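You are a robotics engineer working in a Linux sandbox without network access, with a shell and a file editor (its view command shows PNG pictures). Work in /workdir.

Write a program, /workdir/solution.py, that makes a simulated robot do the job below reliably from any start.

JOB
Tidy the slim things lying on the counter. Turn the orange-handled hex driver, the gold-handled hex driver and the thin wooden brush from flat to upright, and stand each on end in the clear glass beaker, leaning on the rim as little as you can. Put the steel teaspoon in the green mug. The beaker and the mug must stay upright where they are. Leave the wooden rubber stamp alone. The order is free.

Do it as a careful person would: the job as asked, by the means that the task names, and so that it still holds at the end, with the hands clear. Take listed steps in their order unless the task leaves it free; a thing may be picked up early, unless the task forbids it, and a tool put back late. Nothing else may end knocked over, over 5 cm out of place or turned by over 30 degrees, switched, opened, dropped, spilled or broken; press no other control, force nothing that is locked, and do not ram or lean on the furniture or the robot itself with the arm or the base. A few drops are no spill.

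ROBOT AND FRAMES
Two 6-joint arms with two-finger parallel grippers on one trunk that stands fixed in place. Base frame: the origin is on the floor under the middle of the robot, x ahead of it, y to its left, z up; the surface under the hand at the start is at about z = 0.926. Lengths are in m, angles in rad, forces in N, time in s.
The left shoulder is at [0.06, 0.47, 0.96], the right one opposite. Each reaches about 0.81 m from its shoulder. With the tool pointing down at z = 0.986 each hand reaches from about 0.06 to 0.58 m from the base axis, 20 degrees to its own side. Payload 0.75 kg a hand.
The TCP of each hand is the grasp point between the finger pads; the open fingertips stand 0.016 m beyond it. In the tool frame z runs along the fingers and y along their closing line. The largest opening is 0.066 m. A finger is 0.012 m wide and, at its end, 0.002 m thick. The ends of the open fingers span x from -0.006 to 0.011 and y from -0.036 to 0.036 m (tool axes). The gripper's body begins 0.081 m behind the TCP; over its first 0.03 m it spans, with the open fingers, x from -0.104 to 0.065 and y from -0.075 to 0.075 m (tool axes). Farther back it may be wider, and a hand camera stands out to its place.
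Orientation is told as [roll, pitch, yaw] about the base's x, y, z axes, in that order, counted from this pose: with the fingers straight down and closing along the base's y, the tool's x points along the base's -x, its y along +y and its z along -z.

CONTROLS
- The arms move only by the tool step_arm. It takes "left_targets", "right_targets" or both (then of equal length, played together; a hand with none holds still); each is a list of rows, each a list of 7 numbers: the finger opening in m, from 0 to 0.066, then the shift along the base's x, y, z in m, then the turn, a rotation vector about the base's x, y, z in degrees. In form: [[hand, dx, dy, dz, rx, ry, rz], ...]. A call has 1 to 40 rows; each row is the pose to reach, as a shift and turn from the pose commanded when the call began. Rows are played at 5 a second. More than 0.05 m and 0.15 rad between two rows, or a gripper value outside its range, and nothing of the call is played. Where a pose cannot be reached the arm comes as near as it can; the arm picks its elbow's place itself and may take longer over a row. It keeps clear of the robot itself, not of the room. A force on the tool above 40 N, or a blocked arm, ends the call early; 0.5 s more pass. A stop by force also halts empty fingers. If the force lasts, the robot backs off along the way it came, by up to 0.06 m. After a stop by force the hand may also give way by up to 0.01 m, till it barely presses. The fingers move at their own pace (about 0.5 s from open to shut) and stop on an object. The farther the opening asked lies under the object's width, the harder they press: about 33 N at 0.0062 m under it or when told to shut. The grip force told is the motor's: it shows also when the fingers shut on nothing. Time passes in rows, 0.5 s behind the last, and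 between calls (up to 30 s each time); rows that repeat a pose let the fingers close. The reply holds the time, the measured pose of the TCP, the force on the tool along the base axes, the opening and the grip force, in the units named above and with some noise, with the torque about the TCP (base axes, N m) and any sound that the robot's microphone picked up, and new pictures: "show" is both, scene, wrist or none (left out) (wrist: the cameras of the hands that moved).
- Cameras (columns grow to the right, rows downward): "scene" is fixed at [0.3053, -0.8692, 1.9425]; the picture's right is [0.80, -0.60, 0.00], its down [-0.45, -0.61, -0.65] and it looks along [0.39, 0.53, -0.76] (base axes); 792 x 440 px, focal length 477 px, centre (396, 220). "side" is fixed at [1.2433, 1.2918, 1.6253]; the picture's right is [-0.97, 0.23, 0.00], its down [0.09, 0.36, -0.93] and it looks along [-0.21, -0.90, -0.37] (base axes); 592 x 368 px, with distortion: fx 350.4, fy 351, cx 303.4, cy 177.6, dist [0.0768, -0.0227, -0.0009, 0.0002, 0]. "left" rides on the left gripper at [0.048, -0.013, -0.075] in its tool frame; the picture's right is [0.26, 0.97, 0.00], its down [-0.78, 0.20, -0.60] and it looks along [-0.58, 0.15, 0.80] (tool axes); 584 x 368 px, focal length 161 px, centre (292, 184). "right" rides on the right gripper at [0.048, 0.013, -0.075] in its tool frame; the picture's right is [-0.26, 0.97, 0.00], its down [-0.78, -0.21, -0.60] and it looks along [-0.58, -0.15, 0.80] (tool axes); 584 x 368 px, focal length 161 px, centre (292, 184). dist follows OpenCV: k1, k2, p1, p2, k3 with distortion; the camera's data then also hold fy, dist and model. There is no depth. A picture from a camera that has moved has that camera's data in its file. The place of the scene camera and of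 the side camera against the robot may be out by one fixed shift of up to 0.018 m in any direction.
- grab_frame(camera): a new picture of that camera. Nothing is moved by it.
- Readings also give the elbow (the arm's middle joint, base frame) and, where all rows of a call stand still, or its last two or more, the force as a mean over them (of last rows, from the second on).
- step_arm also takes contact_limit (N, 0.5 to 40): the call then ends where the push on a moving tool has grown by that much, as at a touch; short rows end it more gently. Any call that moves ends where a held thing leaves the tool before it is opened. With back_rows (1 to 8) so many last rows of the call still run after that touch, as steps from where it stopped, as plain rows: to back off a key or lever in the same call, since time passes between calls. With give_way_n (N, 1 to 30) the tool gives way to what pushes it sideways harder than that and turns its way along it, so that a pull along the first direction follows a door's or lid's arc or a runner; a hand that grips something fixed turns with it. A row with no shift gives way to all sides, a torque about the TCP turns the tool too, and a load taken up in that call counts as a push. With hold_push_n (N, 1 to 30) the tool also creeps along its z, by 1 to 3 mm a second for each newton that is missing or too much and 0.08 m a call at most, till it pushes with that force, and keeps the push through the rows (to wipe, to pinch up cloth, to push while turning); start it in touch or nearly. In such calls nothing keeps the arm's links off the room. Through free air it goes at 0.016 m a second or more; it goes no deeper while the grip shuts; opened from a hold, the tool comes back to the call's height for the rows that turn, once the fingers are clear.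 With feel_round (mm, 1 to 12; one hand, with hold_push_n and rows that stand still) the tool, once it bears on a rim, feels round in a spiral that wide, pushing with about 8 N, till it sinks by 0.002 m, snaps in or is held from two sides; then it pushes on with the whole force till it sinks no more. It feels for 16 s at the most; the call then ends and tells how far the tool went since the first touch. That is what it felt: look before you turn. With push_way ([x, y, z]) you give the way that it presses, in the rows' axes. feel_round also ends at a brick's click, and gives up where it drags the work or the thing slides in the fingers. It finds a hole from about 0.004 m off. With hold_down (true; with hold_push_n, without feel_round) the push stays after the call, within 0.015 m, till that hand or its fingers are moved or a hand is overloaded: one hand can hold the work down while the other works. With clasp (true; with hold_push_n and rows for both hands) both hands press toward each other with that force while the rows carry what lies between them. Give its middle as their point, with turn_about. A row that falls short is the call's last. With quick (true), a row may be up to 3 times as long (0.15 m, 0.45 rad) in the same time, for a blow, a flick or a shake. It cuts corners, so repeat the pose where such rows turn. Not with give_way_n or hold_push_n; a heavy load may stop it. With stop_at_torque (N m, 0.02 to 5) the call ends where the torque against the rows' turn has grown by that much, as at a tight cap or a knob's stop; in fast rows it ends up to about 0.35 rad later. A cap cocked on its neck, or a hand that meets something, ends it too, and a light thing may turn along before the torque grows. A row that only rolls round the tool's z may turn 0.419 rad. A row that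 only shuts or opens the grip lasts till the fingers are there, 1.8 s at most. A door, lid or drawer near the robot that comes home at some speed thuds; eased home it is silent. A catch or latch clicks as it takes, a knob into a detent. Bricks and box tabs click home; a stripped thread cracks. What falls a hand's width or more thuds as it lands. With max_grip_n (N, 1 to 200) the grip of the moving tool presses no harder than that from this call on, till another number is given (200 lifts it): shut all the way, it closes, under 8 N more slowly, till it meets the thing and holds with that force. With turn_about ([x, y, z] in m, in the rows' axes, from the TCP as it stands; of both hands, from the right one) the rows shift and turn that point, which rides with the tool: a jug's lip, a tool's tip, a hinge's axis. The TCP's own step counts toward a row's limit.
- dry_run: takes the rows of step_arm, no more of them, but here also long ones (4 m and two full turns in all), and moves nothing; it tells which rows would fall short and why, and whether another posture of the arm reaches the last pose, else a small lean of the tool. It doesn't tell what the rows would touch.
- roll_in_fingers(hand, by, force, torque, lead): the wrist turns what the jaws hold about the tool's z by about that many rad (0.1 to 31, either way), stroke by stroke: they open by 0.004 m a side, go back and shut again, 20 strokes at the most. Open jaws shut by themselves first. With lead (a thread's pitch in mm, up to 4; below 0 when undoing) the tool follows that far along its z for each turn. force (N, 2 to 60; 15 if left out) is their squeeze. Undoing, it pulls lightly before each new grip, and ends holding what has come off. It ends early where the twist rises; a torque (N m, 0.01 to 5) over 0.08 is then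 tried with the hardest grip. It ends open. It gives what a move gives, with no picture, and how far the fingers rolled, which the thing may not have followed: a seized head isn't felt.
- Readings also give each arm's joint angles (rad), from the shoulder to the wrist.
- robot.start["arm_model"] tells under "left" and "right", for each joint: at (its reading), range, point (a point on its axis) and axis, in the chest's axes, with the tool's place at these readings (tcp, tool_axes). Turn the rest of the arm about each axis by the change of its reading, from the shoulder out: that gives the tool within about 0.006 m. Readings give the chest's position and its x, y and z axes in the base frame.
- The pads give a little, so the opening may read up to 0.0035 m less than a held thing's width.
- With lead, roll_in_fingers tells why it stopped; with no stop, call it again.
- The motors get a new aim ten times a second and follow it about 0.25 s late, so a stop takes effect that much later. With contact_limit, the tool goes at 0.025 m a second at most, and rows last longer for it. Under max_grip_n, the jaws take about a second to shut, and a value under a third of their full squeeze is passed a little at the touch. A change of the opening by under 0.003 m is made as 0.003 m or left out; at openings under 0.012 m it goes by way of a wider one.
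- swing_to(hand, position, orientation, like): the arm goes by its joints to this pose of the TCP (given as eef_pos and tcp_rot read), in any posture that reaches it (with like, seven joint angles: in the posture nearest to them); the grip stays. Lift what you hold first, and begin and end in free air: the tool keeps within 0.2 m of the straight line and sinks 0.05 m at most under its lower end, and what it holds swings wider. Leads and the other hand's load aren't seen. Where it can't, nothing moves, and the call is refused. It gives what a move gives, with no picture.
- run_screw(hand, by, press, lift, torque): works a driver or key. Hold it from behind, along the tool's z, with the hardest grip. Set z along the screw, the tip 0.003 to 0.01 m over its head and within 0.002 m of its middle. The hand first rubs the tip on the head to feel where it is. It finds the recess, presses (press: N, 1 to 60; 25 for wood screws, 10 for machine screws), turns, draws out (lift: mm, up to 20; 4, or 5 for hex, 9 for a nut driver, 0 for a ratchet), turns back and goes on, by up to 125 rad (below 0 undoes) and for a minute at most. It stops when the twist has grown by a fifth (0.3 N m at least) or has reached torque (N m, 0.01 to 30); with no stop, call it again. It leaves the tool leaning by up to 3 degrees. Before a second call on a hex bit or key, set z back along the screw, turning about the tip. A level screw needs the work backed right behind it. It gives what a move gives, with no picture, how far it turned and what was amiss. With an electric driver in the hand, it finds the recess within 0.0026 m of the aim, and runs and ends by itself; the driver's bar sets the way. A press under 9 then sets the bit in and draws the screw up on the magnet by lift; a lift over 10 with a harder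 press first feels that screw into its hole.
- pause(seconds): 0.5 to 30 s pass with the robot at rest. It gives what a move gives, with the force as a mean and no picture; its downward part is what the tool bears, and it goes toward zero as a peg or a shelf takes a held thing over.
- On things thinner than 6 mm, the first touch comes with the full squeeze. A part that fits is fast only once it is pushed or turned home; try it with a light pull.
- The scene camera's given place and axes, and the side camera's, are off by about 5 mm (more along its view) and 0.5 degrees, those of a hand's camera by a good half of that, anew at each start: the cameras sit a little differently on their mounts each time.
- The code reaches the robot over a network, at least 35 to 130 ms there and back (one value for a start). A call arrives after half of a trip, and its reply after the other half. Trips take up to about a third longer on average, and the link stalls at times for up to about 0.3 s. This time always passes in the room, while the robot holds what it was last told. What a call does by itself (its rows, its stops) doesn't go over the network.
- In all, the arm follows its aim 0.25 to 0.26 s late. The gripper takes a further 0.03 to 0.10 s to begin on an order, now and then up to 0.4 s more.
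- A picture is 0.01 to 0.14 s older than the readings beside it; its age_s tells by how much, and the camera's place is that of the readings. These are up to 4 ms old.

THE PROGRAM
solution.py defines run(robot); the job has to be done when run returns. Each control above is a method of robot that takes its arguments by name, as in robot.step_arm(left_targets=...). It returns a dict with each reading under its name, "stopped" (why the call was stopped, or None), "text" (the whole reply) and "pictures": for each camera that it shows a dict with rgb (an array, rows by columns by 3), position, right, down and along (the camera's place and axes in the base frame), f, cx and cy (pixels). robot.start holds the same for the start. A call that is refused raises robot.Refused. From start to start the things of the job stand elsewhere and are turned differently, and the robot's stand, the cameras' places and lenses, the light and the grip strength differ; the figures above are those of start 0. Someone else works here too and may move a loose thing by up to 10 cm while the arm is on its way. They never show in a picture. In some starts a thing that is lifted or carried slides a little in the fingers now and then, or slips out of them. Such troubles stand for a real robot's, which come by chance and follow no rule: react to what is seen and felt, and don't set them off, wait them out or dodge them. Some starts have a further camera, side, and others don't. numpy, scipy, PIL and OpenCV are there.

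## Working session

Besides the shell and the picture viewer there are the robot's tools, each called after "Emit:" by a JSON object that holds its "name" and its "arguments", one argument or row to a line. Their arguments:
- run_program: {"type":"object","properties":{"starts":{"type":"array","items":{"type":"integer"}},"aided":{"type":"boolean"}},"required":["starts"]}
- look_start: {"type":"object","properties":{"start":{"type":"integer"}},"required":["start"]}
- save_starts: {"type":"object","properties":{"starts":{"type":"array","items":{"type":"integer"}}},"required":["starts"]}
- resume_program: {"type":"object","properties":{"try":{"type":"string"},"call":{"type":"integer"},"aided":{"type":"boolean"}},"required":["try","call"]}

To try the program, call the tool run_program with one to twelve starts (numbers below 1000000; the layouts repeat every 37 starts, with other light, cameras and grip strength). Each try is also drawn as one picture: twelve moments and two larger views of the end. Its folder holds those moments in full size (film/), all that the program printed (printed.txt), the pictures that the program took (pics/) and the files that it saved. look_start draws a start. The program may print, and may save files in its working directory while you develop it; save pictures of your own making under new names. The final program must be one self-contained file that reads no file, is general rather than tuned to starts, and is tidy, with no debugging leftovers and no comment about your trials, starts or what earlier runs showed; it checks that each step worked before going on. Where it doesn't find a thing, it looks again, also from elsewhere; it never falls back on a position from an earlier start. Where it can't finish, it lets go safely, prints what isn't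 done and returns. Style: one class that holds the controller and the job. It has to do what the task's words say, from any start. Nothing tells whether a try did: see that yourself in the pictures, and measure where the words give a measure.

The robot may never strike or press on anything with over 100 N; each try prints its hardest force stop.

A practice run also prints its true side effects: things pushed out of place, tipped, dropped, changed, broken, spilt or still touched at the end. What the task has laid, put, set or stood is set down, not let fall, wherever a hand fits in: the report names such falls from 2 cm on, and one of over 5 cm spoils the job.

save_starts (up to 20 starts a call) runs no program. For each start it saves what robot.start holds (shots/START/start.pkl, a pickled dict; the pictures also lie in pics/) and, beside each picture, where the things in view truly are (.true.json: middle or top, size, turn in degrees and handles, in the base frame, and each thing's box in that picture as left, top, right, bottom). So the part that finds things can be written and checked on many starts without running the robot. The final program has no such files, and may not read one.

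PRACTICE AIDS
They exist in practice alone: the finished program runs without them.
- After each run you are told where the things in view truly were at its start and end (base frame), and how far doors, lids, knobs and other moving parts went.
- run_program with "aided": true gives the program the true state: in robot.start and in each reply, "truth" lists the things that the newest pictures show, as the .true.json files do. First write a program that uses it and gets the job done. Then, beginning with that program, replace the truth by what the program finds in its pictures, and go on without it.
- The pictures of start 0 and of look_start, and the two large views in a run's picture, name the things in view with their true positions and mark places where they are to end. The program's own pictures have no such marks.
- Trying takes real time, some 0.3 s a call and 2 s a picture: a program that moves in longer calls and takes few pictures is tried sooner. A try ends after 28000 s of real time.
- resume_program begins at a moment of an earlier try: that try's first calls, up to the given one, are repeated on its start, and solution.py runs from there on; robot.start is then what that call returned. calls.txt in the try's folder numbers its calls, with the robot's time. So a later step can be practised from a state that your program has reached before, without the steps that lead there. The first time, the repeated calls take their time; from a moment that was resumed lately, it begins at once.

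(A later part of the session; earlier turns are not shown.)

```bash
cd /workdir; cat src/f_job.py; cat dev/rp.py dev/t8.py dev/mock.py dev/t3.py
```

```text
    # Keeping track of things

    def refresh(self, views):
        """Check that the things in close view are where they were, and follow any that moved."""
        for thing in self.things.values():
            if thing.state != at_rest(thing.shape):
                continue
            close = [self.unblocked(view, thing) for view in views
                     if np.linalg.norm(view.camera.eye - middle(thing)) < 0.4]
            if close:
                spread = np.array([0.002, 0.002, 0, 0, 0, 0.02])
                _, like, seen = climb(close, thing.shape, thing.pose[None], spread,
                                      thing.shape.length / 2, self.random)
                if like < 0.25 and seen > 0.7 and not self.locate(thing, views, 0.12):
                    thing.state = 'lost'

    def confirm(self, hand, thing):
        """Look at a lying thing that a hand is about to pinch, and check that it is still there."""
        expected, views = thing.pose, [self.snapshot(hand)]
        if not self.locate(thing, views, 0.12):
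            thing.state = 'lost'
            raise RuntimeError('it is not where it was')
        ends = np.outer([0, thing.shape.length], X)
        if np.linalg.norm(placed(thing.pose, ends) - placed(expected, ends), axis=1).max() > 0.02:
            raise RuntimeError('it has been moved')
        return views

    def search(self, thing):
        """Look for a lost thing from ever new sides, first around its last place.

        It has to show in two views, on the counter or in its vessel; otherwise it is missing.
        """
        def around(centre, radius):
            return 0.02 + np.exp(-dot(*[(WORK_AREA - centre)[:, :2]] * 2) / radius ** 2)

        weights, views = around(self.middle if thing.pose is None else middle(thing), 0.15), []
        vessel, sighted = self.things.get(thing.shape.vessel), False
        for _ in range(9):
            aim = WORK_AREA[np.argmax(weights)]
            hand = min(OTHER, key=lambda hand: np.linalg.norm(aim - SHOULDER[hand]))
            self.rest(OTHER[hand])
            weights = self.scan(hand, WORK_AREA, weights, views, 0.25)
            like = self.inspect(thing, views) if vessel and vessel.state == 'standing' else 0
            like = self.locate(thing, views, 0.8, like) or like
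            if like and sighted:
                return
            if like:
                weights = around(middle(thing), 0.1)
            thing.state, sighted = 'lost', bool(like)
        thing.state = 'missing'

    def measure(self, hand, views):
        """Find how the load sits in the fingers; its likeness if it is seen there."""
        load, tool = self.arms[hand].load, frame(*self.tool(hand))
        expected = tool @ load.held
        views = [self.unblocked(view, load.thing, expected[:3, 3]) for view in views]
        spread = np.array([0.004, 0.001, 0.002, 0, 0.05, 0.015])
        slides = self.random.normal(0, [3, 1, 1, 0, 5, 1], (1500, 6)) * np.linspace(0, 1, 1500)[:, None]
        pose, like = identify(views, load.thing.shape, expected,
                              nudged(expected, slides * spread, load.along), spread, load.along,
                              self.random)
        if like:
            load.thing.pose, load.held = pose, np.linalg.inv(tool) @ pose
        return like

    def inspect(self, thing, views):
        """Find how a thing stands in its vessel; its likeness if it is seen there."""
        shape, vessel = thing.shape, self.things[thing.shape.vessel]
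        count = 4000
        feet, tops = (radius * np.sqrt(self.random.random((count, 1)))
                      * level(self.random.uniform(0, 2 * np.pi, count)) for radius in (0.025, 0.033))
        axis = unit(tops - feet + (RIM_HEIGHT - vessel.shape.floor) * Z)
        poses = self.upright(thing, feet, self.random.uniform(0, 2 * np.pi, count))
        poses[:, :3, :3] = turn(unit(np.cross(Z, axis)), np.arccos(axis[:, 2])) @ poses[:, :3, :3]
        views = [self.unblocked(view, thing, middle(vessel)) for view in views]
        spread = np.array([0.0005, 0.002, 0.002, 0, 0.03, 0.03])
        pose, like = identify(views, shape, thing.pose if thing.state == 'standing' else None, poses,
                              spread, shape.length / 3, self.random)
        if like:
            thing.pose, thing.state = pose, 'standing'
        return like

    # Handling things

    def move_tool(self, hand, tool, **manner):
        self.glide(hand, tool[:3, 3], tool[:3, :3], **manner)

    def approach(self, hand, tool):
        """Travel to a tool pose, which is the way out again of the close work that follows."""
        self.travel(hand, self.solve(hand, tool[:3, 3], tool[:3, :3]))
        self.arms[hand].exit = tool

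    def withdraw(self, hand):
        """Leave close work for free air; empty fingers open a little first."""
        arm = self.arms[hand]
        if arm.exit is not None:
            if not arm.load and arm.opening == SHUT:
                self.grip(hand, max(self.width(hand) + LET_GO, AJAR))
            self.move_tool(hand, arm.exit, step=0.006)
            arm.exit = None

    def pick(self, hand, thing, pinch):
        """Pinch a lying thing, looking again on the way down, and lift it."""
        arm = self.arms[hand]
        self.grip(hand, max(pinch.opening, OPEN))
        self.approach(hand, drawn_back(thing.pose @ pinch.tool, STAND_OFF))
        self.refresh(self.confirm(hand, thing))
        self.move_tool(hand, drawn_back(thing.pose @ pinch.tool, 0.02), settle=True)
        self.confirm(hand, thing)
        tool = thing.pose @ pinch.tool
        self.grip(hand, pinch.opening)
        self.move_tool(hand, drawn_back(tool, 0.004), settle=True)
        self.glide(hand, tool[:3, 3] - 0.003 * Z, tool[:3, :3], step=0.003, settle=True)
        self.grip(hand, SHUT)
        if not pinch.width / 3 < self.width(hand) < pinch.width + 0.004:
            raise RuntimeError('the fingers missed it')
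        arm.load = Record(thing=thing, origin=thing.pose, held=pinch.held, roll=pinch.roll,
                          along=pinch.along, width=self.width(hand))
        thing.state, arm.exit = 'held', lifted(tool)
        self.withdraw(hand)

    def let_go(self, hand, state):
        """Open the fingers a little and draw them back."""
        arm, tool = self.arms[hand], frame(*self.tool(hand))
        arm.load.thing.pose, arm.load.thing.state = tool @ arm.load.held, state
        arm.load, arm.exit = None, drawn_back(tool, STAND_OFF)
        self.withdraw(hand)

    def lay(self, hand):
        """Lay the load on the counter where it can best be taken on, or else where it was."""
        load = self.arms[hand].load
        thing, berths = load.thing, np.r_[self.berths(load.thing), [load.origin]]
        tools, costs = self.laying(hand, thing, load, berths)
        if self.things[thing.shape.vessel].state == 'standing':
            costs += np.minimum(self.onward_costs(thing, berths), 50)
        best = np.argmin(costs) if costs.min() < np.inf else -1
        bulk = placed(berths[best], thing.shape.bulk[:, :3]), thing.shape.bulk[:, 3]
        needed = min(self.gaps(*bulk).min() - 0.003, 0.008)
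        self.approach(hand, lifted(tools[best]))
        self.refresh([self.snapshot(hand)])
        if self.gaps(*bulk).min() < needed:
            raise RuntimeError('its place is taken')
        self.move_tool(hand, drawn_back(tools[best], 0.01), settle=True)
        self.move_tool(hand, tools[best], step=0.003, settle=True)
        self.let_go(hand, 'lying')
        thing.pose = berths[best]
        self.confirm(hand, thing)

    def watch(self, hand, vessel, poses, across):
        """Aim a hand's camera at a vessel and at a slim thing in these poses, the last one in it."""
        centre = vessel.pose[:3, 3]
        rods = placed(poses[::-1], np.outer([0.005, 0.04, 0.08, 0.15], X)).reshape(-1, 3)
        targets = np.r_[centre + RIM_HEIGHT * Z + RIM_RADIUS * RING[::5], rods]

        def merit(joints, rays, seen):
            sight = rays[:, :4].mean(axis=1)
            distance, sight = np.linalg.norm(sight, axis=-1), unit(sight)
            return (seen.mean(axis=1) ** 3 * np.minimum(1, 0.22 / distance) * ramp(distance, 0.12, 0.2)
                    * (0.5 + np.abs(sight @ across)) * ramp(-sight[:, 2], 0.25, 0.6))

        self.travel(hand, self.viewpoint(hand, targets, merit, [vessel.name], 25, 7))

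    def look_in(self, hand, vessel):
        """See the vessel and the load with both hands' cameras."""
        views = [self.snapshot(OTHER[hand]), self.snapshot(hand)]
        if not self.locate(vessel, views, 0.12):
            vessel.state = 'lost'
            raise RuntimeError(f'the {vessel.name} is not where it was')
        if not self.measure(hand, views):
            raise RuntimeError('it is not to be seen in the fingers')

    def insert(self, hand):
        """Turn the load upright beside its vessel, take it in and let it stand."""
        arm, load = self.arms[hand], self.arms[hand].load
        thing, vessel = load.thing, self.things[load.thing.shape.vessel]
        for attempt in range(4):
            way = self.way_in(hand, thing, load.held, self.spot(thing, hand))
            if way.cost == np.inf or attempt == 3:
                raise RuntimeError(f'no way into the {vessel.name}')
            joints = self.solve(hand, way.tools[:, :3, 3], way.tools[:, :3, :3])
            offset = way.tools[0, :3, 3] - self.tool(hand)[0]
            if attempt and np.abs(joints[0] - self.joints(hand)).max() < 0.4 and offset @ offset < 0.001:
                break
            self.travel(hand, joints[0])
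            arm.booked = list(joints[[1, 3, 2]])
            self.watch(OTHER[hand], vessel, way.tools[:3] @ load.held, way.tools[2, :3, 1])
            arm.booked = []
            self.look_in(hand, vessel)
        self.set_down(hand, way, [RIM_HEIGHT + OVER_RIM - vessel.shape.floor, 0.05, 0.009])

    def set_down(self, hand, way, heights):
        """Line the load up over its spot at each height, by sight, then stand it there and let go."""
        arm, load = self.arms[hand], self.arms[hand].load
        thing, vessel = load.thing, self.things[load.thing.shape.vessel]
        heights, stage = [*heights, -0.001], 0
        for look in range(16):
            tool = self.upright(thing, way.spot + heights[stage] * Z, way.spin) @ np.linalg.inv(load.held)
            if self.clearance(hand, self.solve(hand, tool[:3, 3], tool[:3, :3]), load.width) < -0.001:
                raise RuntimeError('it has slid too far in the fingers')
            self.move_tool(hand, tool, step=0.006, settle=True)
            if stage == 0:
                arm.exit = tool
            self.look_in(hand, vessel)
            miss = thing.pose[:3, 3] - self.upright(thing, way.spot, way.spin)[:3, 3]
            slack = (1 + 0.05 * look) * (1 if thing.name in RODS else 2.5)
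            off = max(np.linalg.norm(miss[:2]) / 0.0025, lean(thing) / 0.03) / slack
            if heights[stage] > 0:
                stage += off < 1
            elif off > 1.4:
                stage -= 1
            elif miss[2] < 0.0015 * slack:
                break
        else:
            raise RuntimeError('it does not come to stand')
        self.let_go(hand, 'standing')
        views = [self.snapshot(OTHER[hand]), self.snapshot(hand)]
        for other in self.things.values():
            if other.state == 'standing' and other.shape.vessel == vessel.name:
                if not self.inspect(other, views):
                    other.state = 'lost'

    # The job

    def recover(self):
        """Get both hands free and in free air, and learn where everything is."""
        for hand, arm in self.arms.items():
            arm.booked = []
            if self.has_slipped(hand):
                thing = arm.load.thing
                thing.pose, thing.state = frame(*self.tool(hand)) @ arm.load.held, 'lost'
                arm.load = None
            self.withdraw(hand)
            if arm.load:
                self.rest(OTHER[hand])
                self.lay(hand)
        if not self.surveyed:
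            self.survey()
        for thing in sorted(self.things.values(), key=lambda thing: thing.shape.length):
            if thing.state == 'lost':
                self.search(thing)

    def advance(self, thing):
        """Take a thing one step further: shift it or put it in its vessel. False if it cannot."""
        if thing.state != 'lying' or self.things[thing.shape.vessel].state != 'standing':
            return False
        plan = self.plan(thing)
        if plan.cost == np.inf:
            return False
        self.rest(OTHER[plan.hand])
        self.grip(OTHER[plan.hand], WIDE)
        self.pick(plan.hand, thing, plan.pinch)
        if plan.shift_first:
            self.lay(plan.hand)
        else:
            self.insert(plan.hand)
        return True

    def persist(self, label, step, *arguments):
        """Repeat a step while it has more to do, recovering from setbacks on the way."""
        for _ in range(8):
            try:
                self.recover()
                if not step(*arguments):
                    return
            except (RuntimeError, self.robot.Refused) as setback:
                print(f'{label}: {setback}')

    def finish(self):
        for hand in OTHER:
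            self.rest(hand)

    def work(self):
        """Do the job, going round again for what is left, and say what could not be done."""
        for _ in range(2):
            for thing in self.things.values():
                if thing.state == 'missing':
                    thing.state = 'lost'
            for name in ORDER:
                self.persist(name, self.advance, self.things[name])
        self.persist('at the end', self.finish)
        for name in ORDER:
            thing = self.things[name]
            if thing.state != 'standing':
                print(f'Not done: the {name} is {thing.state}, not in the {thing.shape.vessel}.')


def run(robot):
    Tidier(robot).work()
from off import *
np.set_printoptions(suppress=True,linewidth=200,legacy='1.25')
class Run:
    def __init__(r,name):
        r.dir=glob.glob(f'/workdir/runs/{name}*')[0]; D=pickle.load(open(r.dir+'/log.pkl','rb')); r.log,r.calls,r.start=D['log'],D['calls'],D['start']; r.s=Tidier(r)
    def grab_frame(r,camera): return r.cur
    def restore(r,i):
        e=r.log[i]; s=r.s; s.reply=e['reply']; s.surveyed=True
        for n,(st,p) in e['things'].items(): s.things[n].state=st; s.things[n].pose=None if p is None else p.copy()
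        s.footprints=[p for t in s.things.values() if t.pose is not None for p in placed(t.pose,np.outer([0,t.shape.length],X))[:,:2]]
        for h,a in e['arms'].items():
            A=s.arms[h]; A.error=a['error']; A.shift=a['shift']; L=a['load']; A.load=L and Record(thing=s.things[L['name']],**{k:v for k,v in L.items() if k!='name'})
        return s
    def view(r,i,cal=None):
        s=r.restore(i); e=r.log[i]; r.cur=r.calls[e['call']][2]
        if cal is not None:
            for h,a in r.log[cal]['arms'].items(): s.arms[h].error=a['error']; s.arms[h].shift=a['shift']
        v=s.snapshot(e['hand']); v.truth=r.cur.get('truth'); v.index=i; return v
    def case(r,i):
        "views of entry i and the state before it"
        V=[r.view(j,i) for j in r.log[i]['views']]; return r.restore(i-1),V
    def show(r,i,size=150,scale=3,pose=None,channel=None):
        e=r.log[i]; s,V=r.case(i); n=e['name']; pose=e['things'][n][1] if pose is None else pose
        return [crop(v,n,pose,'#%d %s %s'%(i,e['kind'],np.round(e['like'],2)),size,scale,channel) for v in V]
def crop(v,n,pose,txt='',size=150,scale=3,channel=None):
    sh=SHAPES[n]; c=project(v.camera,placed(pose,(sh.length/2*X+(0 if sh.length else 0.05*Z))[None]))[0][0]
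    w=Record(**vars(v))
    if channel is not None: w.rgb=np.repeat((np.nan_to_num(v.maps[channel],nan=0.3).clip(0,1)*255)[...,None],3,2).astype(np.uint8)
    else: w.rgb=np.where(np.isnan(v.maps[0])[...,None],v.rgb//2+[0,0,40],v.rgb).astype(np.uint8)
    im=draw(w,[(n,pose,'')],[trace(v,sh,pose,2.5)] if len(sh.bars) else [],scale)
    x,y=int(np.clip(c[0]-size/2,0,584-size))*scale,int(np.clip(c[1]-size/2,0,368-size))*scale
    im=im[y:y+size*scale,x:x+size*scale].copy(); cv2.putText(im,txt,(3,12),0,0.45,(0,255,255),1); return im
if __name__=='__main__':
    r=Run(sys.argv[1]); size=int(sys.argv[2]); ims=[im for i in sys.argv[3:] for im in r.show(int(i),size,max(1,450//size))]
    sheet(ims,'/workdir/dev/a.png',min(4,len(ims)))
from off import *
import mock
np.set_printoptions(suppress=True,linewidth=200)
def world(n):
    m=mock.Mock(n); s=Tidier(m); T=truths(m.start['truth']); s.surveyed=True
    for k,p in T.items():
        name={'d0':'orange driver','d1':'gold driver'}.get(k,k)
        if name in s.things:
            t=s.things[name]; t.pose=resting(t.shape,p); t.state='lying' if t.shape.length else 'standing'
            s.footprints.extend(placed(t.pose,np.outer([0,t.shape.length],X))[:,:2])
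    return s
def show(p):
    if not np.isfinite(p.cost): return 'NONE'
    R=p.pinch.tool[:3,:3]
    return '%s %.1f s%.0f p%.0f r%.0f%s'%(p.hand[0],p.cost,p.pinch.along*1e3,np.degrees(np.arcsin(-R[0,2])),np.degrees(np.arctan2(R[1,2],-R[2,2])),('' if R[0,0]<0 else ' flip')+(' k%.0f'%np.degrees(np.arcsin(R[0,1])))*p.shift_first)
if __name__=='__main__':
  for n in map(int,sys.argv[1:]) if len(sys.argv)>1 else range(37):
    s=world(n); o=[]; t0=time.time()
    for name in ORDER:
        t=s.things[name]
        if t.pose is None: o.append('?'); continue
        p=s.plan(t); o.append(show(p))
        for _ in range(3):
          if np.isfinite(p.cost) and p.shift_first:
            b=s.berths(t); c=s.laying(p.hand,t,p.pinch,b)[1]+s.onward_costs(t,b); t.pose=b[np.argmin(c)]; p=s.plan(t); o[-1]+=' then '+show(p)[:5]
        hand=p.hand if np.isfinite(p.cost) else 'right'
        t.pose=s.upright(t,s.spot(t,hand),0.); t.state='standing'
        if name=='spoon':
            d=level(s.random.uniform(0,7)); t.pose[:3,3]-=0.015*d; t.pose[:3,:3]=turn(np.cross(Z,d),0.52)@t.pose[:3,:3]
    print(n,' | '.join(x if 'then' in x or x=='NONE' else x[:5] for x in o),'%.0fs'%(time.time()-t0),flush=True)
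import sys,pickle,json,glob; sys.path.insert(0,'/workdir/dev')
import numpy as np, kin
from scipy.spatial.transform import Rotation as Rot
def truth_of(start):
    T={}
    for f in glob.glob(f'/workdir/shots/{start}/pics/*.true.json'):
        for t in json.load(open(f))['things']: T[(t['name'],tuple(t['centre']))]=t
    return list(T.values())
class Mock:
    class Refused(Exception): pass
    def __init__(s,start):
        s.start=pickle.load(open(f'/workdir/shots/{start}/start.pkl','rb')); s.start['truth']=truth_of(start)
        s.rep=dict(s.start); s.cmd={h:kin.readpose(s.rep,h) for h in kin.SH}; s.rows=0; s.calls=0
    def setq(s,h,p,R):
        q0=kin.readq(s.rep,h); so=kin.ik(h,p,R); assert so,('unreachable',h,p)
        c=min(so,key=lambda q:np.abs(q-q0).sum()); sn=np.sin(c[1]+kin.OFF)
        lo,hi=np.array([-2,-1.5+9.5*sn,-1,-2,-2,-3])/1e3,np.array([2,31+26*sn,14,3,7,3])/1e3
        q=np.clip(q0,c+lo,c+hi); s.rep[h+'_joint angles']=list(np.insert(q*kin.SG[h],2,0))
    def swing_to(s,hand,position,orientation,like=None):
        s.cmd[hand]=(np.array(position),kin.rpy2R(orientation)); s.setq(hand,*s.cmd[hand]); return dict(s.rep)
    def step_arm(s,**k):
        s.calls+=1
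        for h in kin.SH:
            if h+'_targets' in k:
                p0,R0=s.cmd[h]; rows=k[h+'_targets']; assert 1<=len(rows)<=40
                for r in rows:
                    p,R=p0+r[1:4],Rot.from_rotvec(np.radians(r[4:])).as_matrix()@R0
                    assert np.linalg.norm(p-s.cmd[h][0])<0.05 and Rot.from_matrix(R@s.cmd[h][1].T).magnitude()<0.15
                    s.cmd[h]=(p,R); s.setq(h,p,R); s.rep[h+'_grip_width']=r[0]; s.rows+=1
        return dict(s.rep)
    def grab_frame(s,camera): return dict(pictures={camera:s.start['pictures'][camera]},truth=[])
    def pause(s,seconds): return dict(s.rep)
if __name__=='__main__':
    import runpy,os,time; os.makedirs('/tmp/mock',exist_ok=True); os.chdir('/tmp/mock')
    for n in sys.argv[1:]:
        m=Mock(int(n)); t=time.time(); runpy.run_path('/workdir/solution.py')['run'](m); print(m.calls,m.rows,time.time()-t)
from off import *
np.set_printoptions(suppress=True,linewidth=200,legacy='1.25')
def survey(f):
    s,V,T=load(f); W=[v for v in V if v.tag!='wide']
    for h in OTHER: s.find_fingers(h,[v for v in V if v.tag=='wide' and v.hand==h])
    try:
        E,S,C,P=pickle.load(open(f[:-7]+'cal2.pkl','rb')); assert 'cal' not in sys.argv
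        for h in OTHER: s.arms[h].error=E[h]
        for v,c in zip(W,C): s.develop(v); v.camera=c
    except (FileNotFoundError,AssertionError):
        for v in W: s.develop(v)
        s.calibrate(W[:6],[0.17]); s.calibrate(W,[0.17,0.06,0.025])
        pickle.dump(({h:s.arms[h].error for h in OTHER},None,[v.camera for v in W],{n:t.pose for n,t in s.things.items()}),open(f[:-7]+'cal2.pkl','wb'))
    return s,W,T
if __name__=='__main__':
  acc={}
  for f in sorted(glob.glob('runs/01[12]_*/log.pkl')):
    if any(a.isdigit() for a in sys.argv) and f.split('start')[1][:-8] not in sys.argv[1:]: continue
    t=time.time(); s,W,T=survey(f); out=[]
    for n in ('mug', 'beaker', *RODS, 'stamp', 'spoon'):
        th=s.things[n]; ok=s.locate(th,W,0.8); p=th.pose
        out.append(f"{n[:3]} {identify.last[0]:.2f} {err(n,p,T).round(0).astype(int).tolist() if ok and (n in T or 'dri' in n) else ok}")
        for v in W if ok and len(th.shape.ends) else []:
            m=trace(v,th.shape,p,4); r=misfit(v.camera,placed(p,m[:,:3]),m); ax=Z if n=='mug' else X
            j=(misfit(v.camera,placed(p,m[:,:3]+1e-4*ax),m)-r)/0.1
            for row,rr,jj in zip(m,r,j):
                if np.linalg.norm(th.shape.bars[:,:3]-row[:3],axis=1).min()>1e-6: acc.setdefault((n[-6:],round(row[:3]@ax,3)),[]).append((rr,jj))
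    print(f[14:-8],'%.0fs'%(time.time()-t),' '.join(out).replace(', ',','),flush=True)
  for k in sorted(acc):
    A=np.array(acc[k]); A=A[abs(A[:,1])>0.3]; d=-A[:,0]/A[:,1]; print(k,len(A),np.percentile(d,[25,50,75]).round(1))
```

View /workdir/start0/pics/000_scene.png

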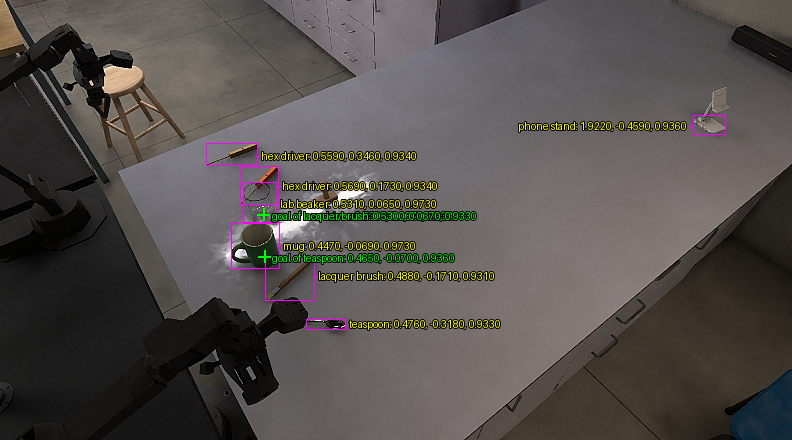

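```bash
cd /workdir; ls runs; ls runs/018_start6 runs/018_start6/film; cat runs/018_start6/trace.txt | cut -c1-170 | head -150; cat dev/off.py
```

```text
003_start0
004_start0
005_start0
005_start10
006_start0
007_start0
007_start1
007_start9
008_start0
009_start0
010_start0
011_start0
011_start22
011_start8
012_start1
012_start10
012_start11
012_start14
012_start18
012_start20
012_start26
012_start28
012_start3
012_start31
012_start33
012_start5
013_start0
014_start0
014_start6
015_start0
015_start6
016_start6
017_start1
017_start3
017_start5
017_start6
017_start8
018_start0
018_start6
runs/018_start6:
calls.txt
film
film.png
log.pkl
pics
printed.txt
solution.py
trace.txt

runs/018_start6/film:
00_0s.png
01_30s.png
02_51s.png
03_75s.png
04_101s.png
05_132s.png
06_170s.png
07_216s.png
08_274s.png
09_339s.png
10_397s.png
11_476s.png
41 #6 locate mug True [0.84 2.   0.  ] [ 0.6526 -0.0858  0.926 ] [1. 0. 0.]
41 #7 locate beaker True [0.68 1.44 0.  ] [ 0.5458 -0.0056  0.926 ] [1. 0. 0.]
41 #8 locate spoon True [0.77 3.06 0.  ] [ 0.5183 -0.3586  0.933 ] [0.878 0.479 0.   ]
62 #17 locate mug True [0.93 5.86 0.  ] [ 0.6589 -0.0875  0.926 ] [1. 0. 0.]
62 #18 locate beaker True [0.85 6.01 0.  ] [ 0.5515 -0.0061  0.926 ] [1. 0. 0.]
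62 #19 locate orange driver True [0.81 6.63 0.  ] [0.6363 0.2257 0.934 ] [-0.669 -0.743  0.   ]
62 #20 locate gold driver True [0.69 5.01 0.  ] [0.5214 0.3944 0.934 ] [ 0.524 -0.851  0.   ]
62 #21 locate brush True [0.98 8.16 0.  ] [ 0.616  -0.1602  0.9315] [-0.979 -0.204  0.   ]
62 #22 locate stamp True [0.98 4.57 0.  ] [ 7.509e-01 -2.000e-04  9.260e-01] [ 1.    -0.023  0.   ]
62 #23 locate spoon True [0.83 5.08 0.  ] [ 0.5252 -0.3651  0.933 ] [0.87  0.492 0.   ]
62 plan spoon right 5.4 s70 p-10 r0  shift
63 grip left 0.066 0.066 tipz 281.8
64 grip right 0.026 0.026 tipz 283.5
66 #25 locate spoon True [0.93 0.92 1.  ] [ 0.5261 -0.3639  0.933 ] [0.886 0.463 0.   ]
68 glide right [ 0.586 -0.332  0.964] err [-0.8 -0.4 -2.8] [-0.2  0.2  0. ] tipz 17.8 F [25.6, 5.8, 0.1]
69 #27 locate spoon True [0.86 0.75 1.  ] [ 0.5259 -0.3635  0.933 ] [0.882 0.47  0.   ]
70 grip right 0.015 0.0152 tipz 18.9
72 glide right [ 0.588 -0.33   0.948] err [-0.7 -0.4 -1.9] [-0.3  0.3  0.2] tipz 2.9 F [-18.0, -5.7, -3.6]
74 glide right [ 0.589 -0.33   0.941] err [-0.1 -0.9  2.4] [ 0.2 -0.3 -0.4] tipz 0.3 F [6.9, 1.3, 18.3]
75 grip right 0.0 0.0048 tipz 1.1
76 glide right [ 0.586 -0.331  0.989] err [-0.5 -0.2  0.3] [ 0.   0.  -0.1] tipz 45.8 F [-2.0, -0.4, -10.4]
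80 glide right [ 0.47  -0.32   0.954] err [-0.1 -2.1  1. ] [-0.3 -0.1 -0.2] tipz 11.7 F [18.6, 8.3, 2.2]
82 glide right [ 0.471 -0.321  0.944] err [ 0.4 -0.3 -0.1] [-0.1 -0.1 -0.2] tipz 0.8 F [0.8, -0.6, 6.5]
83 grip right 0.0168 0.0164 tipz 0.8
84 glide right [ 0.464 -0.317  0.993] err [-0.  -0.1  0.2] [ 0.   0.  -0.1] tipz 50.2 F [-1.2, -1.9, -10.5]
85 #30 locate spoon True [0.83 1.   1.  ] [ 0.4719 -0.2086  0.933 ] [0.965 0.263 0.   ]
85 PRINT spoon: it has been moved
85 plan orange driver left 1.8 s122 p15 r15  
87 grip right 0.066 0.0656 tipz 279.6
88 grip left 0.026 0.026 tipz 283.2
90 #32 locate orange driver True [0.93 0.72 0.  ] [0.6345 0.2257 0.934 ] [-0.666 -0.746  0.   ]
92 glide left [0.54  0.132 0.963] err [1.6 0.1 1.1] [-0.2 -0.5  0.2] tipz 23.0 F [10.3, -8.5, -2.6]
93 #34 locate orange driver True [0.93 0.72 0.  ] [0.6347 0.2257 0.934 ] [-0.666 -0.746  0.   ]
94 grip left 0.0134 0.0128 tipz 24.3
96 glide left [0.546 0.132 0.948] err [ 0.4  1.4 -2.2] [ 0.2  0.4 -0.1] tipz 4.6 F [-21.4, 17.4, -5.8]
98 glide left [0.547 0.132 0.941] err [ 0.2 -0.8  2.9] [ 0.2 -0.5 -0.2] tipz 3.2 F [10.1, -9.7, 17.9]
99 grip left 0.0 0.0024 tipz 2.8
100 glide left [0.54  0.132 0.988] err [-0.1 -0.6 -1.9] [-0.1  0.3 -0.1] tipz 45.0 F [-2.3, 1.9, -10.2]
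105 #37 locate beaker True [0.72 0.49 0.  ] [ 0.5511 -0.0052  0.926 ] [1. 0. 0.]
105 #38 measure orange driver True [0.92 1.04 0.  ] tip in thing [121.1   0.   -3.8] pitch 18.6 yaw 0.1 foot [-41.3  16.6 106.5] lean [-3.5  1.6]
107 glide left [ 0.556 -0.006  1.165] err [ 0.1 -0.9 -0.1] [-0.   0.  -0.2] tipz 231.0 F [-1.2, 1.7, -9.9]
109 #41 locate beaker True [0.68 0.49 0.  ] [ 0.551  -0.0052  0.926 ] [1. 0. 0.]
109 #42 measure orange driver True [0.77 1.05 0.  ] tip in thing [121.4   0.7  -3.1] pitch 19.1 yaw -0.2 foot [ 17.4  -6.4 109.5] lean [-0.5 -0. ]
112 glide left [ 0.556 -0.005  1.11 ] err [-0.1  0.3 -3.8] [ 0.6  0.1 -0.2] tipz 171.6 F [2.9, -4.3, -6.1]
114 #45 locate beaker True [0.59 0.64 0.  ] [ 0.5512 -0.005   0.926 ] [1. 0. 0.]
114 #46 measure orange driver True [0.68 0.94 0.  ] tip in thing [ 1.211e+02 -1.000e-01 -3.500e+00] pitch 19.2 yaw 0.1 foot [15.  -3.1 50.5] lean [ 0.2 -0.3]
116 glide left [ 0.556 -0.005  1.069] err [ 0.2 -0.5 -4.2] [ 0.5  0.3 -0.3] tipz 129.8 F [12.7, -16.4, -2.5]
118 #49 locate beaker True [0.54 0.89 0.  ] [ 0.551  -0.0059  0.926 ] [1. 0. 0.]
118 #50 measure orange driver True [0.6  0.85 0.  ] tip in thing [ 1.217e+02  1.000e-01 -3.400e+00] pitch 20.0 yaw 0.6 foot [16.8 -5.2  8.1] lean [-0.3  0.4]
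120 glide left [ 0.556 -0.006  1.059] err [-0.7  0.8  3.5] [-0.1 -0.1  0.4] tipz 128.2 F [-12.8, 18.3, 1.1]
122 #53 locate beaker False [0.44 0.89 0.  ] [ 0.551  -0.0059  0.926 ] [1. 0. 0.]
122 PRINT orange driver: the beaker is not where it was
123 glide left [ 0.556 -0.006  1.165] err [-0.1 -0.6 -2.6] [ 0.1  0.4 -0.1] tipz 228.4 F [-17.8, 24.6, -11.7]
133 glide left [0.415 0.195 0.954] err [ 0.7  0.6 -0.9] [ 0.2 -0.1  0.4] tipz 13.0 F [-11.9, 14.3, -2.3]
135 glide left [0.419 0.197 0.945] err [ 0.7 -0.5  0.7] [-0.1 -0.3 -0.4] tipz 5.5 F [2.4, -4.5, 6.5]
136 grip left 0.0144 0.0144 tipz 5.1
137 glide left [0.401 0.186 0.991] err [-0.3  1.  -0.4] [ 0.1 -0.  -0. ] tipz 50.3 F [0.3, 1.0, -10.4]
138 #56 locate orange driver True [0.88 0.61 0.  ] [0.4737 0.3159 0.934 ] [-0.394 -0.919  0.   ]
141 #58 locate beaker True [0.94 0.75 0.  ] [ 0.5516 -0.0063  0.926 ] [1. 0. 0.]
145 #60 locate beaker True [1.   1.05 0.  ] [ 0.5516 -0.0063  0.926 ] [1. 0. 0.]
145 plan orange driver left 0.7 s122 p15 r0  
147 grip right 0.066 0.0656 tipz 281.2
148 grip left 0.026 0.0264 tipz 274.9
150 #62 locate orange driver True [0.93 0.72 0.  ] [0.4735 0.3156 0.934 ] [-0.397 -0.918  0.   ]
152 glide left [0.421 0.194 0.962] err [ 0.3  0.2 -1.3] [0. 0. 0.] tipz 19.4 F [3.6, -3.3, -5.9]
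153 #64 locate orange driver True [0.91 0.72 0.  ] [0.4731 0.3149 0.934 ] [-0.395 -0.919  0.   ]
154 grip left 0.0134 0.0136 tipz 20.8
156 glide left [0.422 0.197 0.947] err [-0.1  1.3 -3.1] [0.5 0.3 0.3] tipz 2.0 F [-14.2, 14.5, -3.8]
158 glide left [0.423 0.198 0.94 ] err [-0.2 -0.8  2.2] [-0.4 -0.4 -0.2] tipz 0.4 F [2.2, -4.1, 14.1]
159 grip left 0.0 0.0024 tipz 1.3
160 PRINT orange driver: it has slipped out of the fingers
162 grip left 0.013 0.0128 tipz 45.0
163 glide left [0.421 0.193 0.987] err [ 0.3 -0.2 -0.8] [-0.1 -0.1 -0.2] tipz 44.8 F [-14.3, 16.1, -6.3]
165 #66 inspect orange driver False [0.   0.48 0.  ] [0.4725 0.3093 0.9772] [-0.395 -0.919  0.007]
165 #67 locate orange driver True [0.99 1.   0.  ] [0.4687 0.3111 0.934 ] [-0.379 -0.925  0.   ]
167 #69 inspect orange driver False [0.02 1.48 0.  ] [0.4687 0.3111 0.934 ] [-0.379 -0.925  0.   ]
167 #70 locate orange driver True [0.98 2.   0.  ] [0.469 0.311 0.934] [-0.378 -0.926  0.   ]
167 plan orange driver left 0.7 s122 p15 r0  
168 grip right 0.066 0.0656 tipz 284.7
169 grip left 0.026 0.026 tipz 154.1
171 #72 locate orange driver True [0.93 0.72 0.  ] [0.4673 0.3104 0.934 ] [-0.379 -0.926  0.   ]
173 glide left [0.417 0.188 0.962] err [-0.2  0.2 -1.4] [ 0.1 -0.1  0. ] tipz 19.3 F [-13.8, 13.7, -5.1]
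174 #74 locate orange driver True [0.88 0.72 0.  ] [0.4673 0.31   0.934 ] [-0.378 -0.926  0.   ]
175 grip left 0.0134 0.0128 tipz 19.9
177 glide left [0.419 0.191 0.947] err [-0.7  0.9 -1.8] [-0.1  0.3  0.2] tipz 3.3 F [4.3, -3.8, 5.8]
179 glide left [0.419 0.192 0.94 ] err [ 0.5 -1.3  2.9] [-0.2 -0.6 -0.3] tipz 1.1 F [8.6, -11.2, 20.0]
180 grip left 0.0 0.0024 tipz 0.8
181 glide left [0.417 0.187 0.987] err [-0.4 -0.6  1.5] [-0.3 -0.1 -0.1] tipz 47.0 F [-2.3, 3.2, -8.9]
185 #77 locate beaker True [0.9  0.73 0.  ] [ 0.5518 -0.0055  0.926 ] [1. 0. 0.]
185 #78 measure orange driver True [0.98 1.28 0.  ] tip in thing [ 1.212e+02 -1.000e-01 -7.400e+00] pitch 14.3 yaw 0.4 foot [-52.1  21.5 103.7] lean [0.9 0.1]
187 glide left [ 0.56  -0.007  1.164] err [ 1.  -0.   0.4] [-0.1 -0.   0.2] tipz 231.6 F [-16.4, 22.3, -8.8]
189 #81 locate beaker True [0.81 0.72 0.  ] [ 0.5516 -0.0053  0.926 ] [1. 0. 0.]
189 #82 measure orange driver True [0.92 1.28 0.  ] tip in thing [121.4   0.4  -7.5] pitch 14.3 yaw 0.6 foot [ 16.6  -6.1 110.1] lean [0.  0.4]
192 glide left [ 0.56  -0.007  1.109] err [ 0.3  0.2 -2.9] [-0.   0.5  0.3] tipz 172.4 F [13.7, -16.2, -1.4]
194 #85 locate beaker True [0.66 0.82 0.  ] [ 0.5517 -0.0051  0.926 ] [1. 0. 0.]
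194 #86 measure orange driver True [0.73 1.18 0.  ] tip in thing [ 1.223e+02  1.000e-01 -7.900e+00] pitch 14.8 yaw 0.7 foot [15.5 -4.8 50.1] lean [0.1 0.3]
196 glide left [ 0.56  -0.007  1.069] err [ 0.2  0.9 -2.5] [0.2 0.3 0.3] tipz 132.8 F [15.2, -21.2, -2.9]
198 #89 locate beaker True [0.6  1.13 0.  ] [ 0.5515 -0.0057  0.926 ] [1. 0. 0.]
198 #90 measure orange driver True [0.59 1.05 0.  ] tip in thing [ 1.229e+02 -1.000e-01 -7.900e+00] pitch 14.2 yaw 0.6 foot [14.6 -1.9 10.1] lean [ 0.8 -0.5]
200 glide left [ 0.56  -0.008  1.069] err [-0.5 -1.7  2.3] [-0.2 -0.2 -0.3] tipz 138.2 F [4.2, -5.6, -4.4]
202 #93 locate beaker True [0.65 1.08 0.  ] [ 0.5515 -0.0056  0.926 ] [1. 0. 0.]
202 #94 measure orange driver True [0.63 1.03 0.  ] tip in thing [ 1.215e+02 -1.000e-01 -7.800e+00] pitch 14.1 yaw 0.4 foot [15.6 -6.6 16.6] lean [-0.1  0. ]
204 glide left [ 0.56  -0.007  1.058] err [-0.5 -1.4  3. ] [-0.3 -0.6 -0.3] tipz 127.7 F [10.5, -13.8, 10.1]
206 #97 locate beaker True [0.57 1.12 0.  ] [ 0.5515 -0.0061  0.926 ] [1. 0. 0.]
206 #98 measure orange driver True [0.61 1.   0.  ] tip in thing [121.2  -0.   -7.7] pitch 13.8 yaw 0.7 foot [15.9 -6.8  6.4] lean [-0.3  0.4]
208 glide left [ 0.56  -0.008  1.057] err [0.1 0.6 3. ] [-0.3 -0.2  0.2] tipz 127.2 F [3.0, -3.6, 7.9]
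210 #101 locate beaker True [0.57 1.14 0.  ] [ 0.5516 -0.0062  0.926 ] [1. 0. 0.]
210 #102 measure orange driver True [0.61 1.   0.  ] tip in thing [120.6  -0.2  -7.9] pitch 14.3 yaw 1.1 foot [16.8 -5.5  6.5] lean [-0.5  0.8]
212 glide left [ 0.56  -0.008  1.057] err [-0.2 -0.4  4.9] [-0.2 -0.3 -0.2] tipz 128.6 F [-4.9, 7.9, 4.0]
214 #105 locate beaker True [0.59 1.14 0.  ] [ 0.5516 -0.0059  0.926 ] [1. 0. 0.]
214 #106 measure orange driver True [0.61 1.   0.  ] tip in thing [122.2  -0.7  -7.5] pitch 13.7 yaw 1.0 foot [15.7 -5.1  6.5] lean [ 0.2 -0.1]
216 glide left [ 0.559 -0.008  1.058] err [ 0.9 -0.1  2.6] [-0.  -0.5 -0.1] tipz 128.0 F [8.9, -8.4, 7.6]
218 #109 locate beaker True [0.61 1.19 0.  ] [ 0.5518 -0.0059  0.926 ] [1. 0. 0.]
218 #110 measure orange driver True [0.61 1.   0.  ] tip in thing [ 1.212e+02  1.000e-01 -8.100e+00] pitch 13.3 yaw 1.4 foot [15.7 -5.8  6.7] lean [0.  0.2]
220 glide left [ 0.56  -0.008  1.057] err [-0.6 -1.   3.8] [-0.5 -0.4 -0.1] tipz 128.2 F [3.3, -3.6, 8.6]
222 #113 locate beaker True [0.54 1.17 0.  ] [ 0.5516 -0.0059  0.926 ] [1. 0. 0.]
222 #114 measure orange driver True [0.61 1.   0.  ] tip in thing [121.2  -0.3  -8. ] pitch 12.8 yaw 1.3 foot [15.7 -5.9  6.9] lean [-0.   0.2]
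224 glide left [ 0.56  -0.008  1.057] err [ 0.2 -0.9  3.4] [-0.2 -0.3 -0.4] tipz 127.8 F [3.4, -6.1, 8.1]
226 #117 locate beaker True [0.51 1.17 0.  ] [ 0.5517 -0.0058  0.926 ] [1. 0. 0.]
226 #118 measure orange driver True [0.61 1.   0.  ] tip in thing [121.1  -0.2  -7.7] pitch 12.6 yaw 1.2 foot [16.5 -6.2  6.7] lean [-0.2  0.1]
228 glide left [ 0.56  -0.008  1.057] err [-0.3 -1.6  3.8] [-0.1 -0.7 -0.4] tipz 128.1 F [8.7, -14.6, 9.8]
230 #121 locate beaker True [0.46 1.18 0.  ] [ 0.5517 -0.0059  0.926 ] [1. 0. 0.]
230 #122 measure orange driver True [0.62 1.   0.  ] tip in thing [121.2  -0.4  -7.8] pitch 12.0 yaw 1.2 foot [15.7 -5.7  6.9] lean [-0.1 -0.2]
232 glide left [ 0.56  -0.008  1.057] err [0.2 1.1 4. ] [-0.  -0.4  0.2] tipz 128.3 F [-3.1, 3.3, 5.8]
234 #125 locate beaker True [0.49 1.2  0.  ] [ 0.5517 -0.0058  0.926 ] [1. 0. 0.]
234 #126 measure orange driver True [0.59 1.   0.  ] tip in thing [ 1.215e+02  1.000e-01 -8.000e+00] pitch 11.6 yaw 1.7 foot [15.6 -4.8  6.9] lean [0.1 0.4]
236 glide left [ 0.56  -0.008  1.057] err [-1.7 -2.1  3.9] [-0.4 -0.5 -0.6] tipz 128.6 F [1.7, -3.4, 8.3]
238 #129 locate beaker True [0.51 1.14 0.  ] [ 0.5516 -0.006   0.926 ] [1. 0. 0.]
238 #130 measure orange driver True [0.58 1.   0.  ] tip in thing [122.   -0.6  -7.9] pitch 11.3 yaw 1.0 foot [15.7 -5.4  6.6] lean [-0.5 -0.3]
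240 glide left [ 0.56  -0.008  1.057] err [-0.5 -0.5  3.2] [-0.4 -0.4 -0.1] tipz 128.3 F [3.5, -5.5, 7.4]
242 #133 locate beaker True [0.59 1.18 0.  ] [ 0.5517 -0.0058  0.926 ] [1. 0. 0.]
242 #134 measure orange driver True [0.59 1.   0.  ] tip in thing [122.9  -0.9  -7.6] pitch 11.4 yaw 1.3 foot [16.5 -6.7  5.3] lean [-0.4  0.7]
243 grip left 0.0144 0.0144 tipz 128.8
244 glide left [0.514 0.01  1.07 ] err [-0.7 -1.  -2.5] [ 0.1  0.  -0. ] tipz 135.1 F [14.5, -18.1, -1.8]
246 #137 inspect orange driver True [0.59 1.3  0.  ] foot [17.5 -5.7  5.9] lean [ 0.3 -0.2]
246 plan gold driver left 2.0 s122 p-0 r7  
248 grip right 0.066 0.0656 tipz 277.9
249 grip left 0.026 0.0256 tipz 134.2
251 #139 locate gold driver True [0.93 0.72 0.  ] [0.52  0.393 0.934] [ 0.533 -0.846  0.   ]
254 glide left [0.583 0.285 0.964] err [0.6 1.1 1.4] [ 0.  -0.   0.2] tipz 22.3 F [-4.9, 0.6, -8.8]
255 #141 locate gold driver True [0.9  0.65 0.  ] [0.52   0.3928 0.934 ] [ 0.534 -0.845  0.   ]
256 grip left 0.0134 0.0136 tipz 23.4
259 glide left [0.585 0.286 0.948] err [-0.9  0.1 -2. ] [-0.2  0.3 -0.1] tipz 3.0 F [29.7, -11.7, 2.8]
261 glide left [0.586 0.286 0.941] err [-0.8 -0.3  1.5] [ 0.4 -0.  -0.1] tipz -0.5 F [13.7, -4.9, 19.3]
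262 grip left 0.0 0.0024 tipz -0.1
263 glide left [0.583 0.285 0.989] err [-0.1  0.1 -0.7] [-0.1 -0.1  0. ] tipz 45.1 F [-29.7, 11.9, -9.7]
273 #144 locate beaker True [0.77 0.63 0.  ] [ 0.5509 -0.0063  0.926 ] [1. 0. 0.]
273 #145 measure gold driver True [0.88 1.06 0.  ] tip in thing [123.5   0.7  -7.6] pitch -2.1 yaw 0.1 foot [-13.7  91.4 105.6] lean [ 0.4 -2.2]
275 glide left [0.547 0.019 1.162] err [ 1.2  0.1 -1.4] [0.1 0.  0.2] tipz 232.0 F [-22.2, 12.1, -3.4]
277 #148 locate beaker True [0.8  0.63 0.  ] [ 0.5512 -0.0063  0.926 ] [1. 0. 0.]
import sys,pickle,glob,time; sys.path.insert(0,'/workdir/dev')
from core import *
class Fake:
    def __init__(s,D): s.start=D['start']; s.cur=None
    def grab_frame(s,camera): return dict(pictures={camera:s.cur['pic']})
def load(f):
    D=pickle.load(open(f,'rb')); r=Fake(D); s=Tidier(r); V=[]
    for l in D['log']:
        r.cur=l; s.reply=l['reply']; v=s.snapshot(l['hand']); v.rgb=l['pic']['rgb']; v.tag=l['tag']; v.width=s.width(l['hand']); V.append(v)
    return s,V,truths(D['truth'])
def truths(T):
    out={}
    for t in T:
        C=np.array(t['centre']); y=np.radians(t['yaw']); n=t['name']
        if n=='hex driver': out['d%d'%sum(k[0]=='d' for k in out)]=np.r_[(C-0.0825*level(y+np.pi/2))[:2],y+np.pi/2]
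        if n=='lacquer brush': out['brush']=np.r_[(C-0.0795*level(y))[:2],y]
        if n=='teaspoon': out['spoon']=np.r_[(C+0.07*level(y))[:2],y+np.pi]
        if n=='lab beaker': out['beaker']=np.r_[(C+0.002*level(y))[:2],y]
        if n=='mug': out['mug']=np.r_[(C-0.019*level(y))[:2],y]
        if 'stamp' in n: out['stamp']=np.r_[C[:2],y]
    return out
def err(name,pose,T):
    p=np.r_[pose[:2,3],heading(pose[:3,0])]; ks=[k for k in T if k==name or ('driver' in name and k[0]=='d')]
    if not ks: return np.full(3,np.nan)
    e=min((p-T[k] for k in ks),key=lambda e:np.hypot(*e[:2])); e[2]=(e[2]+np.pi)%(2*np.pi)-np.pi
    if name=='beaker': e[2]=0
    if name=='stamp': e[2]=(e[2]+np.pi/2)%np.pi-np.pi/2
    return e*[1000,1000,57.3]
def draw(v,items,marks=(),scale=2):
    im=cv2.resize((255*(v.rgb[...,::-1]/255.)**0.75).astype(np.uint8),None,fx=scale,fy=scale,interpolation=cv2.INTER_CUBIC)
    P=lambda u:tuple(np.int32((u+0.5)*scale*16))
    for name,pose,txt in items:
        sh=SHAPES[name]; pts=np.r_[sh.bars[:,:3],sh.spots[sh.spots[:,4]>0,:3],sh.ends[:,:3]]; u,d=project(v.camera,placed(pose,pts))
        for p in u[d>0.02]: cv2.circle(im,P(p),20,(255,0,0),-1,cv2.LINE_AA,4)
        if d[0]>0.02 and txt: cv2.putText(im,txt,tuple(np.int32(np.clip(u[0]*scale,0,2000))+[5,12]),0,0.45,(0,255,255),1)
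    for m in marks:
        for r in m:
            t=np.array([-r[6],r[5]])*1.5; cv2.line(im,P(r[3:5]-t),P(r[3:5]+t),(0,255,0),1,cv2.LINE_AA,4)
    return im
def sheet(ims,out,cols=3):
    while len(ims)%cols: ims.append(np.zeros_like(ims[0]))
    cv2.imwrite(out,np.vstack([np.hstack(ims[i:i+cols]) for i in range(0,len(ims),cols)]))
```

```bash
cd /workdir; ls -l --time-style=full-iso runs/018_start6/pics | head -12; ls -l --time-style=full-iso runs/018_start6 runs/018_start0 | cut -c20-; head -20 runs/018_start6/calls.txt | cut -c1-200; for d in runs/01[1-8]*; do echo $d $(stat -c %y $d/calls.txt | cut -c1-19) $(wc -l < $d/calls.txt) $(ls $d/pics 2>/dev/null| grep -c png); done; free -m; df -h /workdir | tail -1
```

```text
total 27772
-rw-r--r-- 1 agent agent    196 1970-01-01 00:00:00.000000000 +0000 000_left.json
-rw-r--r-- 1 agent agent 326470 1970-01-01 00:00:00.000000000 +0000 000_left.png
-rw-r--r-- 1 agent agent    198 1970-01-01 00:00:00.000000000 +0000 000_right.json
-rw-r--r-- 1 agent agent 273329 1970-01-01 00:00:00.000000000 +0000 000_right.png
-rw-r--r-- 1 agent agent    195 1970-01-01 00:00:00.000000000 +0000 000_scene.json
-rw-r--r-- 1 agent agent 449039 1970-01-01 00:00:00.000000000 +0000 000_scene.png
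-rw-r--r-- 1 agent agent    276 1970-01-01 00:00:00.000000000 +0000 000_side.json
-rw-r--r-- 1 agent agent 347212 1970-01-01 00:00:00.000000000 +0000 000_side.png
-rw-r--r-- 1 agent agent    201 1970-01-01 00:00:00.000000000 +0000 008_left.json
-rw-r--r-- 1 agent agent 323924 1970-01-01 00:00:00.000000000 +0000 008_left.png
-rw-r--r-- 1 agent agent    201 1970-01-01 00:00:00.000000000 +0000 012_left.json


agent     28392 1970-01-01 00:00:00.000000000 +0000 calls.txt
agent      4096 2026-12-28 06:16:28.738833587 +0000 film
agent   1113834 1970-01-01 00:00:00.000000000 +0000 film.png
agent 260108793 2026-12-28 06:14:14.006839638 +0000 log.pkl
agent     36864 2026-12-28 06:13:50.470441676 +0000 pics
agent      1094 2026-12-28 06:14:13.608659558 +0000 printed.txt
agent     81709 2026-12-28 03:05:56.912261311 +0000 solution.py
agent     75723 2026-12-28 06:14:13.608659558 +0000 trace.txt



agent     6207 1970-01-01 00:00:00.000000000 +0000 calls.txt
agent     4096 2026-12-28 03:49:39.199229214 +0000 film
agent  1095462 1970-01-01 00:00:00.000000000 +0000 film.png
agent 59715042 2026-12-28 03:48:56.611231126 +0000 log.pkl
agent    12288 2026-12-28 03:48:04.205935506 +0000 pics
agent      335 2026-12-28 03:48:56.571749658 +0000 printed.txt
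agent    81709 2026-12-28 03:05:58.452297909 +0000 solution.py
agent    15169 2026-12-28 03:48:56.571749658 +0000 trace.txt
1 1.4 s swing_to
2 3.6 s step_arm
3 4.4 s swing_to
4 6.7 s step_arm
5 13.4 s step_arm
6 13.6 s grab_frame
7 22.8 s step_arm
8 25.2 s step_arm
9 25.4 s grab_frame
10 29.7 s step_arm
11 29.8 s grab_frame
12 31.0 s swing_to
13 31.9 s swing_to
14 32.8 s swing_to
15 33.7 s swing_to
16 34.6 s swing_to
17 35.5 s swing_to
18 39.3 s step_arm
19 45.2 s step_arm
20 45.3 s grab_frame
runs/011_start0 1970-01-01 00:00:00 44 20
runs/011_start22 1970-01-01 00:00:00 45 20
runs/011_start8 1970-01-01 00:00:00 44 20
runs/012_start1 1970-01-01 00:00:00 44 20
runs/012_start10 1970-01-01 00:00:00 44 20
runs/012_start11 1970-01-01 00:00:00 44 20
runs/012_start14 1970-01-01 00:00:00 44 20
runs/012_start18 1970-01-01 00:00:00 44 20
runs/012_start20 1970-01-01 00:00:00 44 20
runs/012_start26 1970-01-01 00:00:00 45 20
runs/012_start28 1970-01-01 00:00:00 44 20
runs/012_start3 1970-01-01 00:00:00 44 20
runs/012_start31 1970-01-01 00:00:00 45 20
runs/012_start33 1970-01-01 00:00:00 45 20
runs/012_start5 1970-01-01 00:00:00 44 20
runs/013_start0 1970-01-01 00:00:00 173 72
runs/014_start0 1970-01-01 00:00:00 54 21
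runs/014_start6 1970-01-01 00:00:00 110 40
runs/015_start0 1970-01-01 00:00:00 64 4
runs/015_start6 1970-01-01 00:00:00 87 4
runs/016_start6 1970-01-01 00:00:00 74 4
runs/017_start1 1970-01-01 00:00:00 14 4
runs/017_start3 1970-01-01 00:00:00 10 4
runs/017_start5 1970-01-01 00:00:00 38 4
runs/017_start6 1970-01-01 00:00:00 36 4
runs/017_start8 1970-01-01 00:00:00 24 4
runs/018_start0 1970-01-01 00:00:00 1275 394
runs/018_start6 1970-01-01 00:00:00 295 90
               total        used        free      shared  buff/cache   available
Mem:            3984         334        3598          13         277        3650
Swap:              0           0           0
/dev/vda        252G  2.9G   79G   4% /
```

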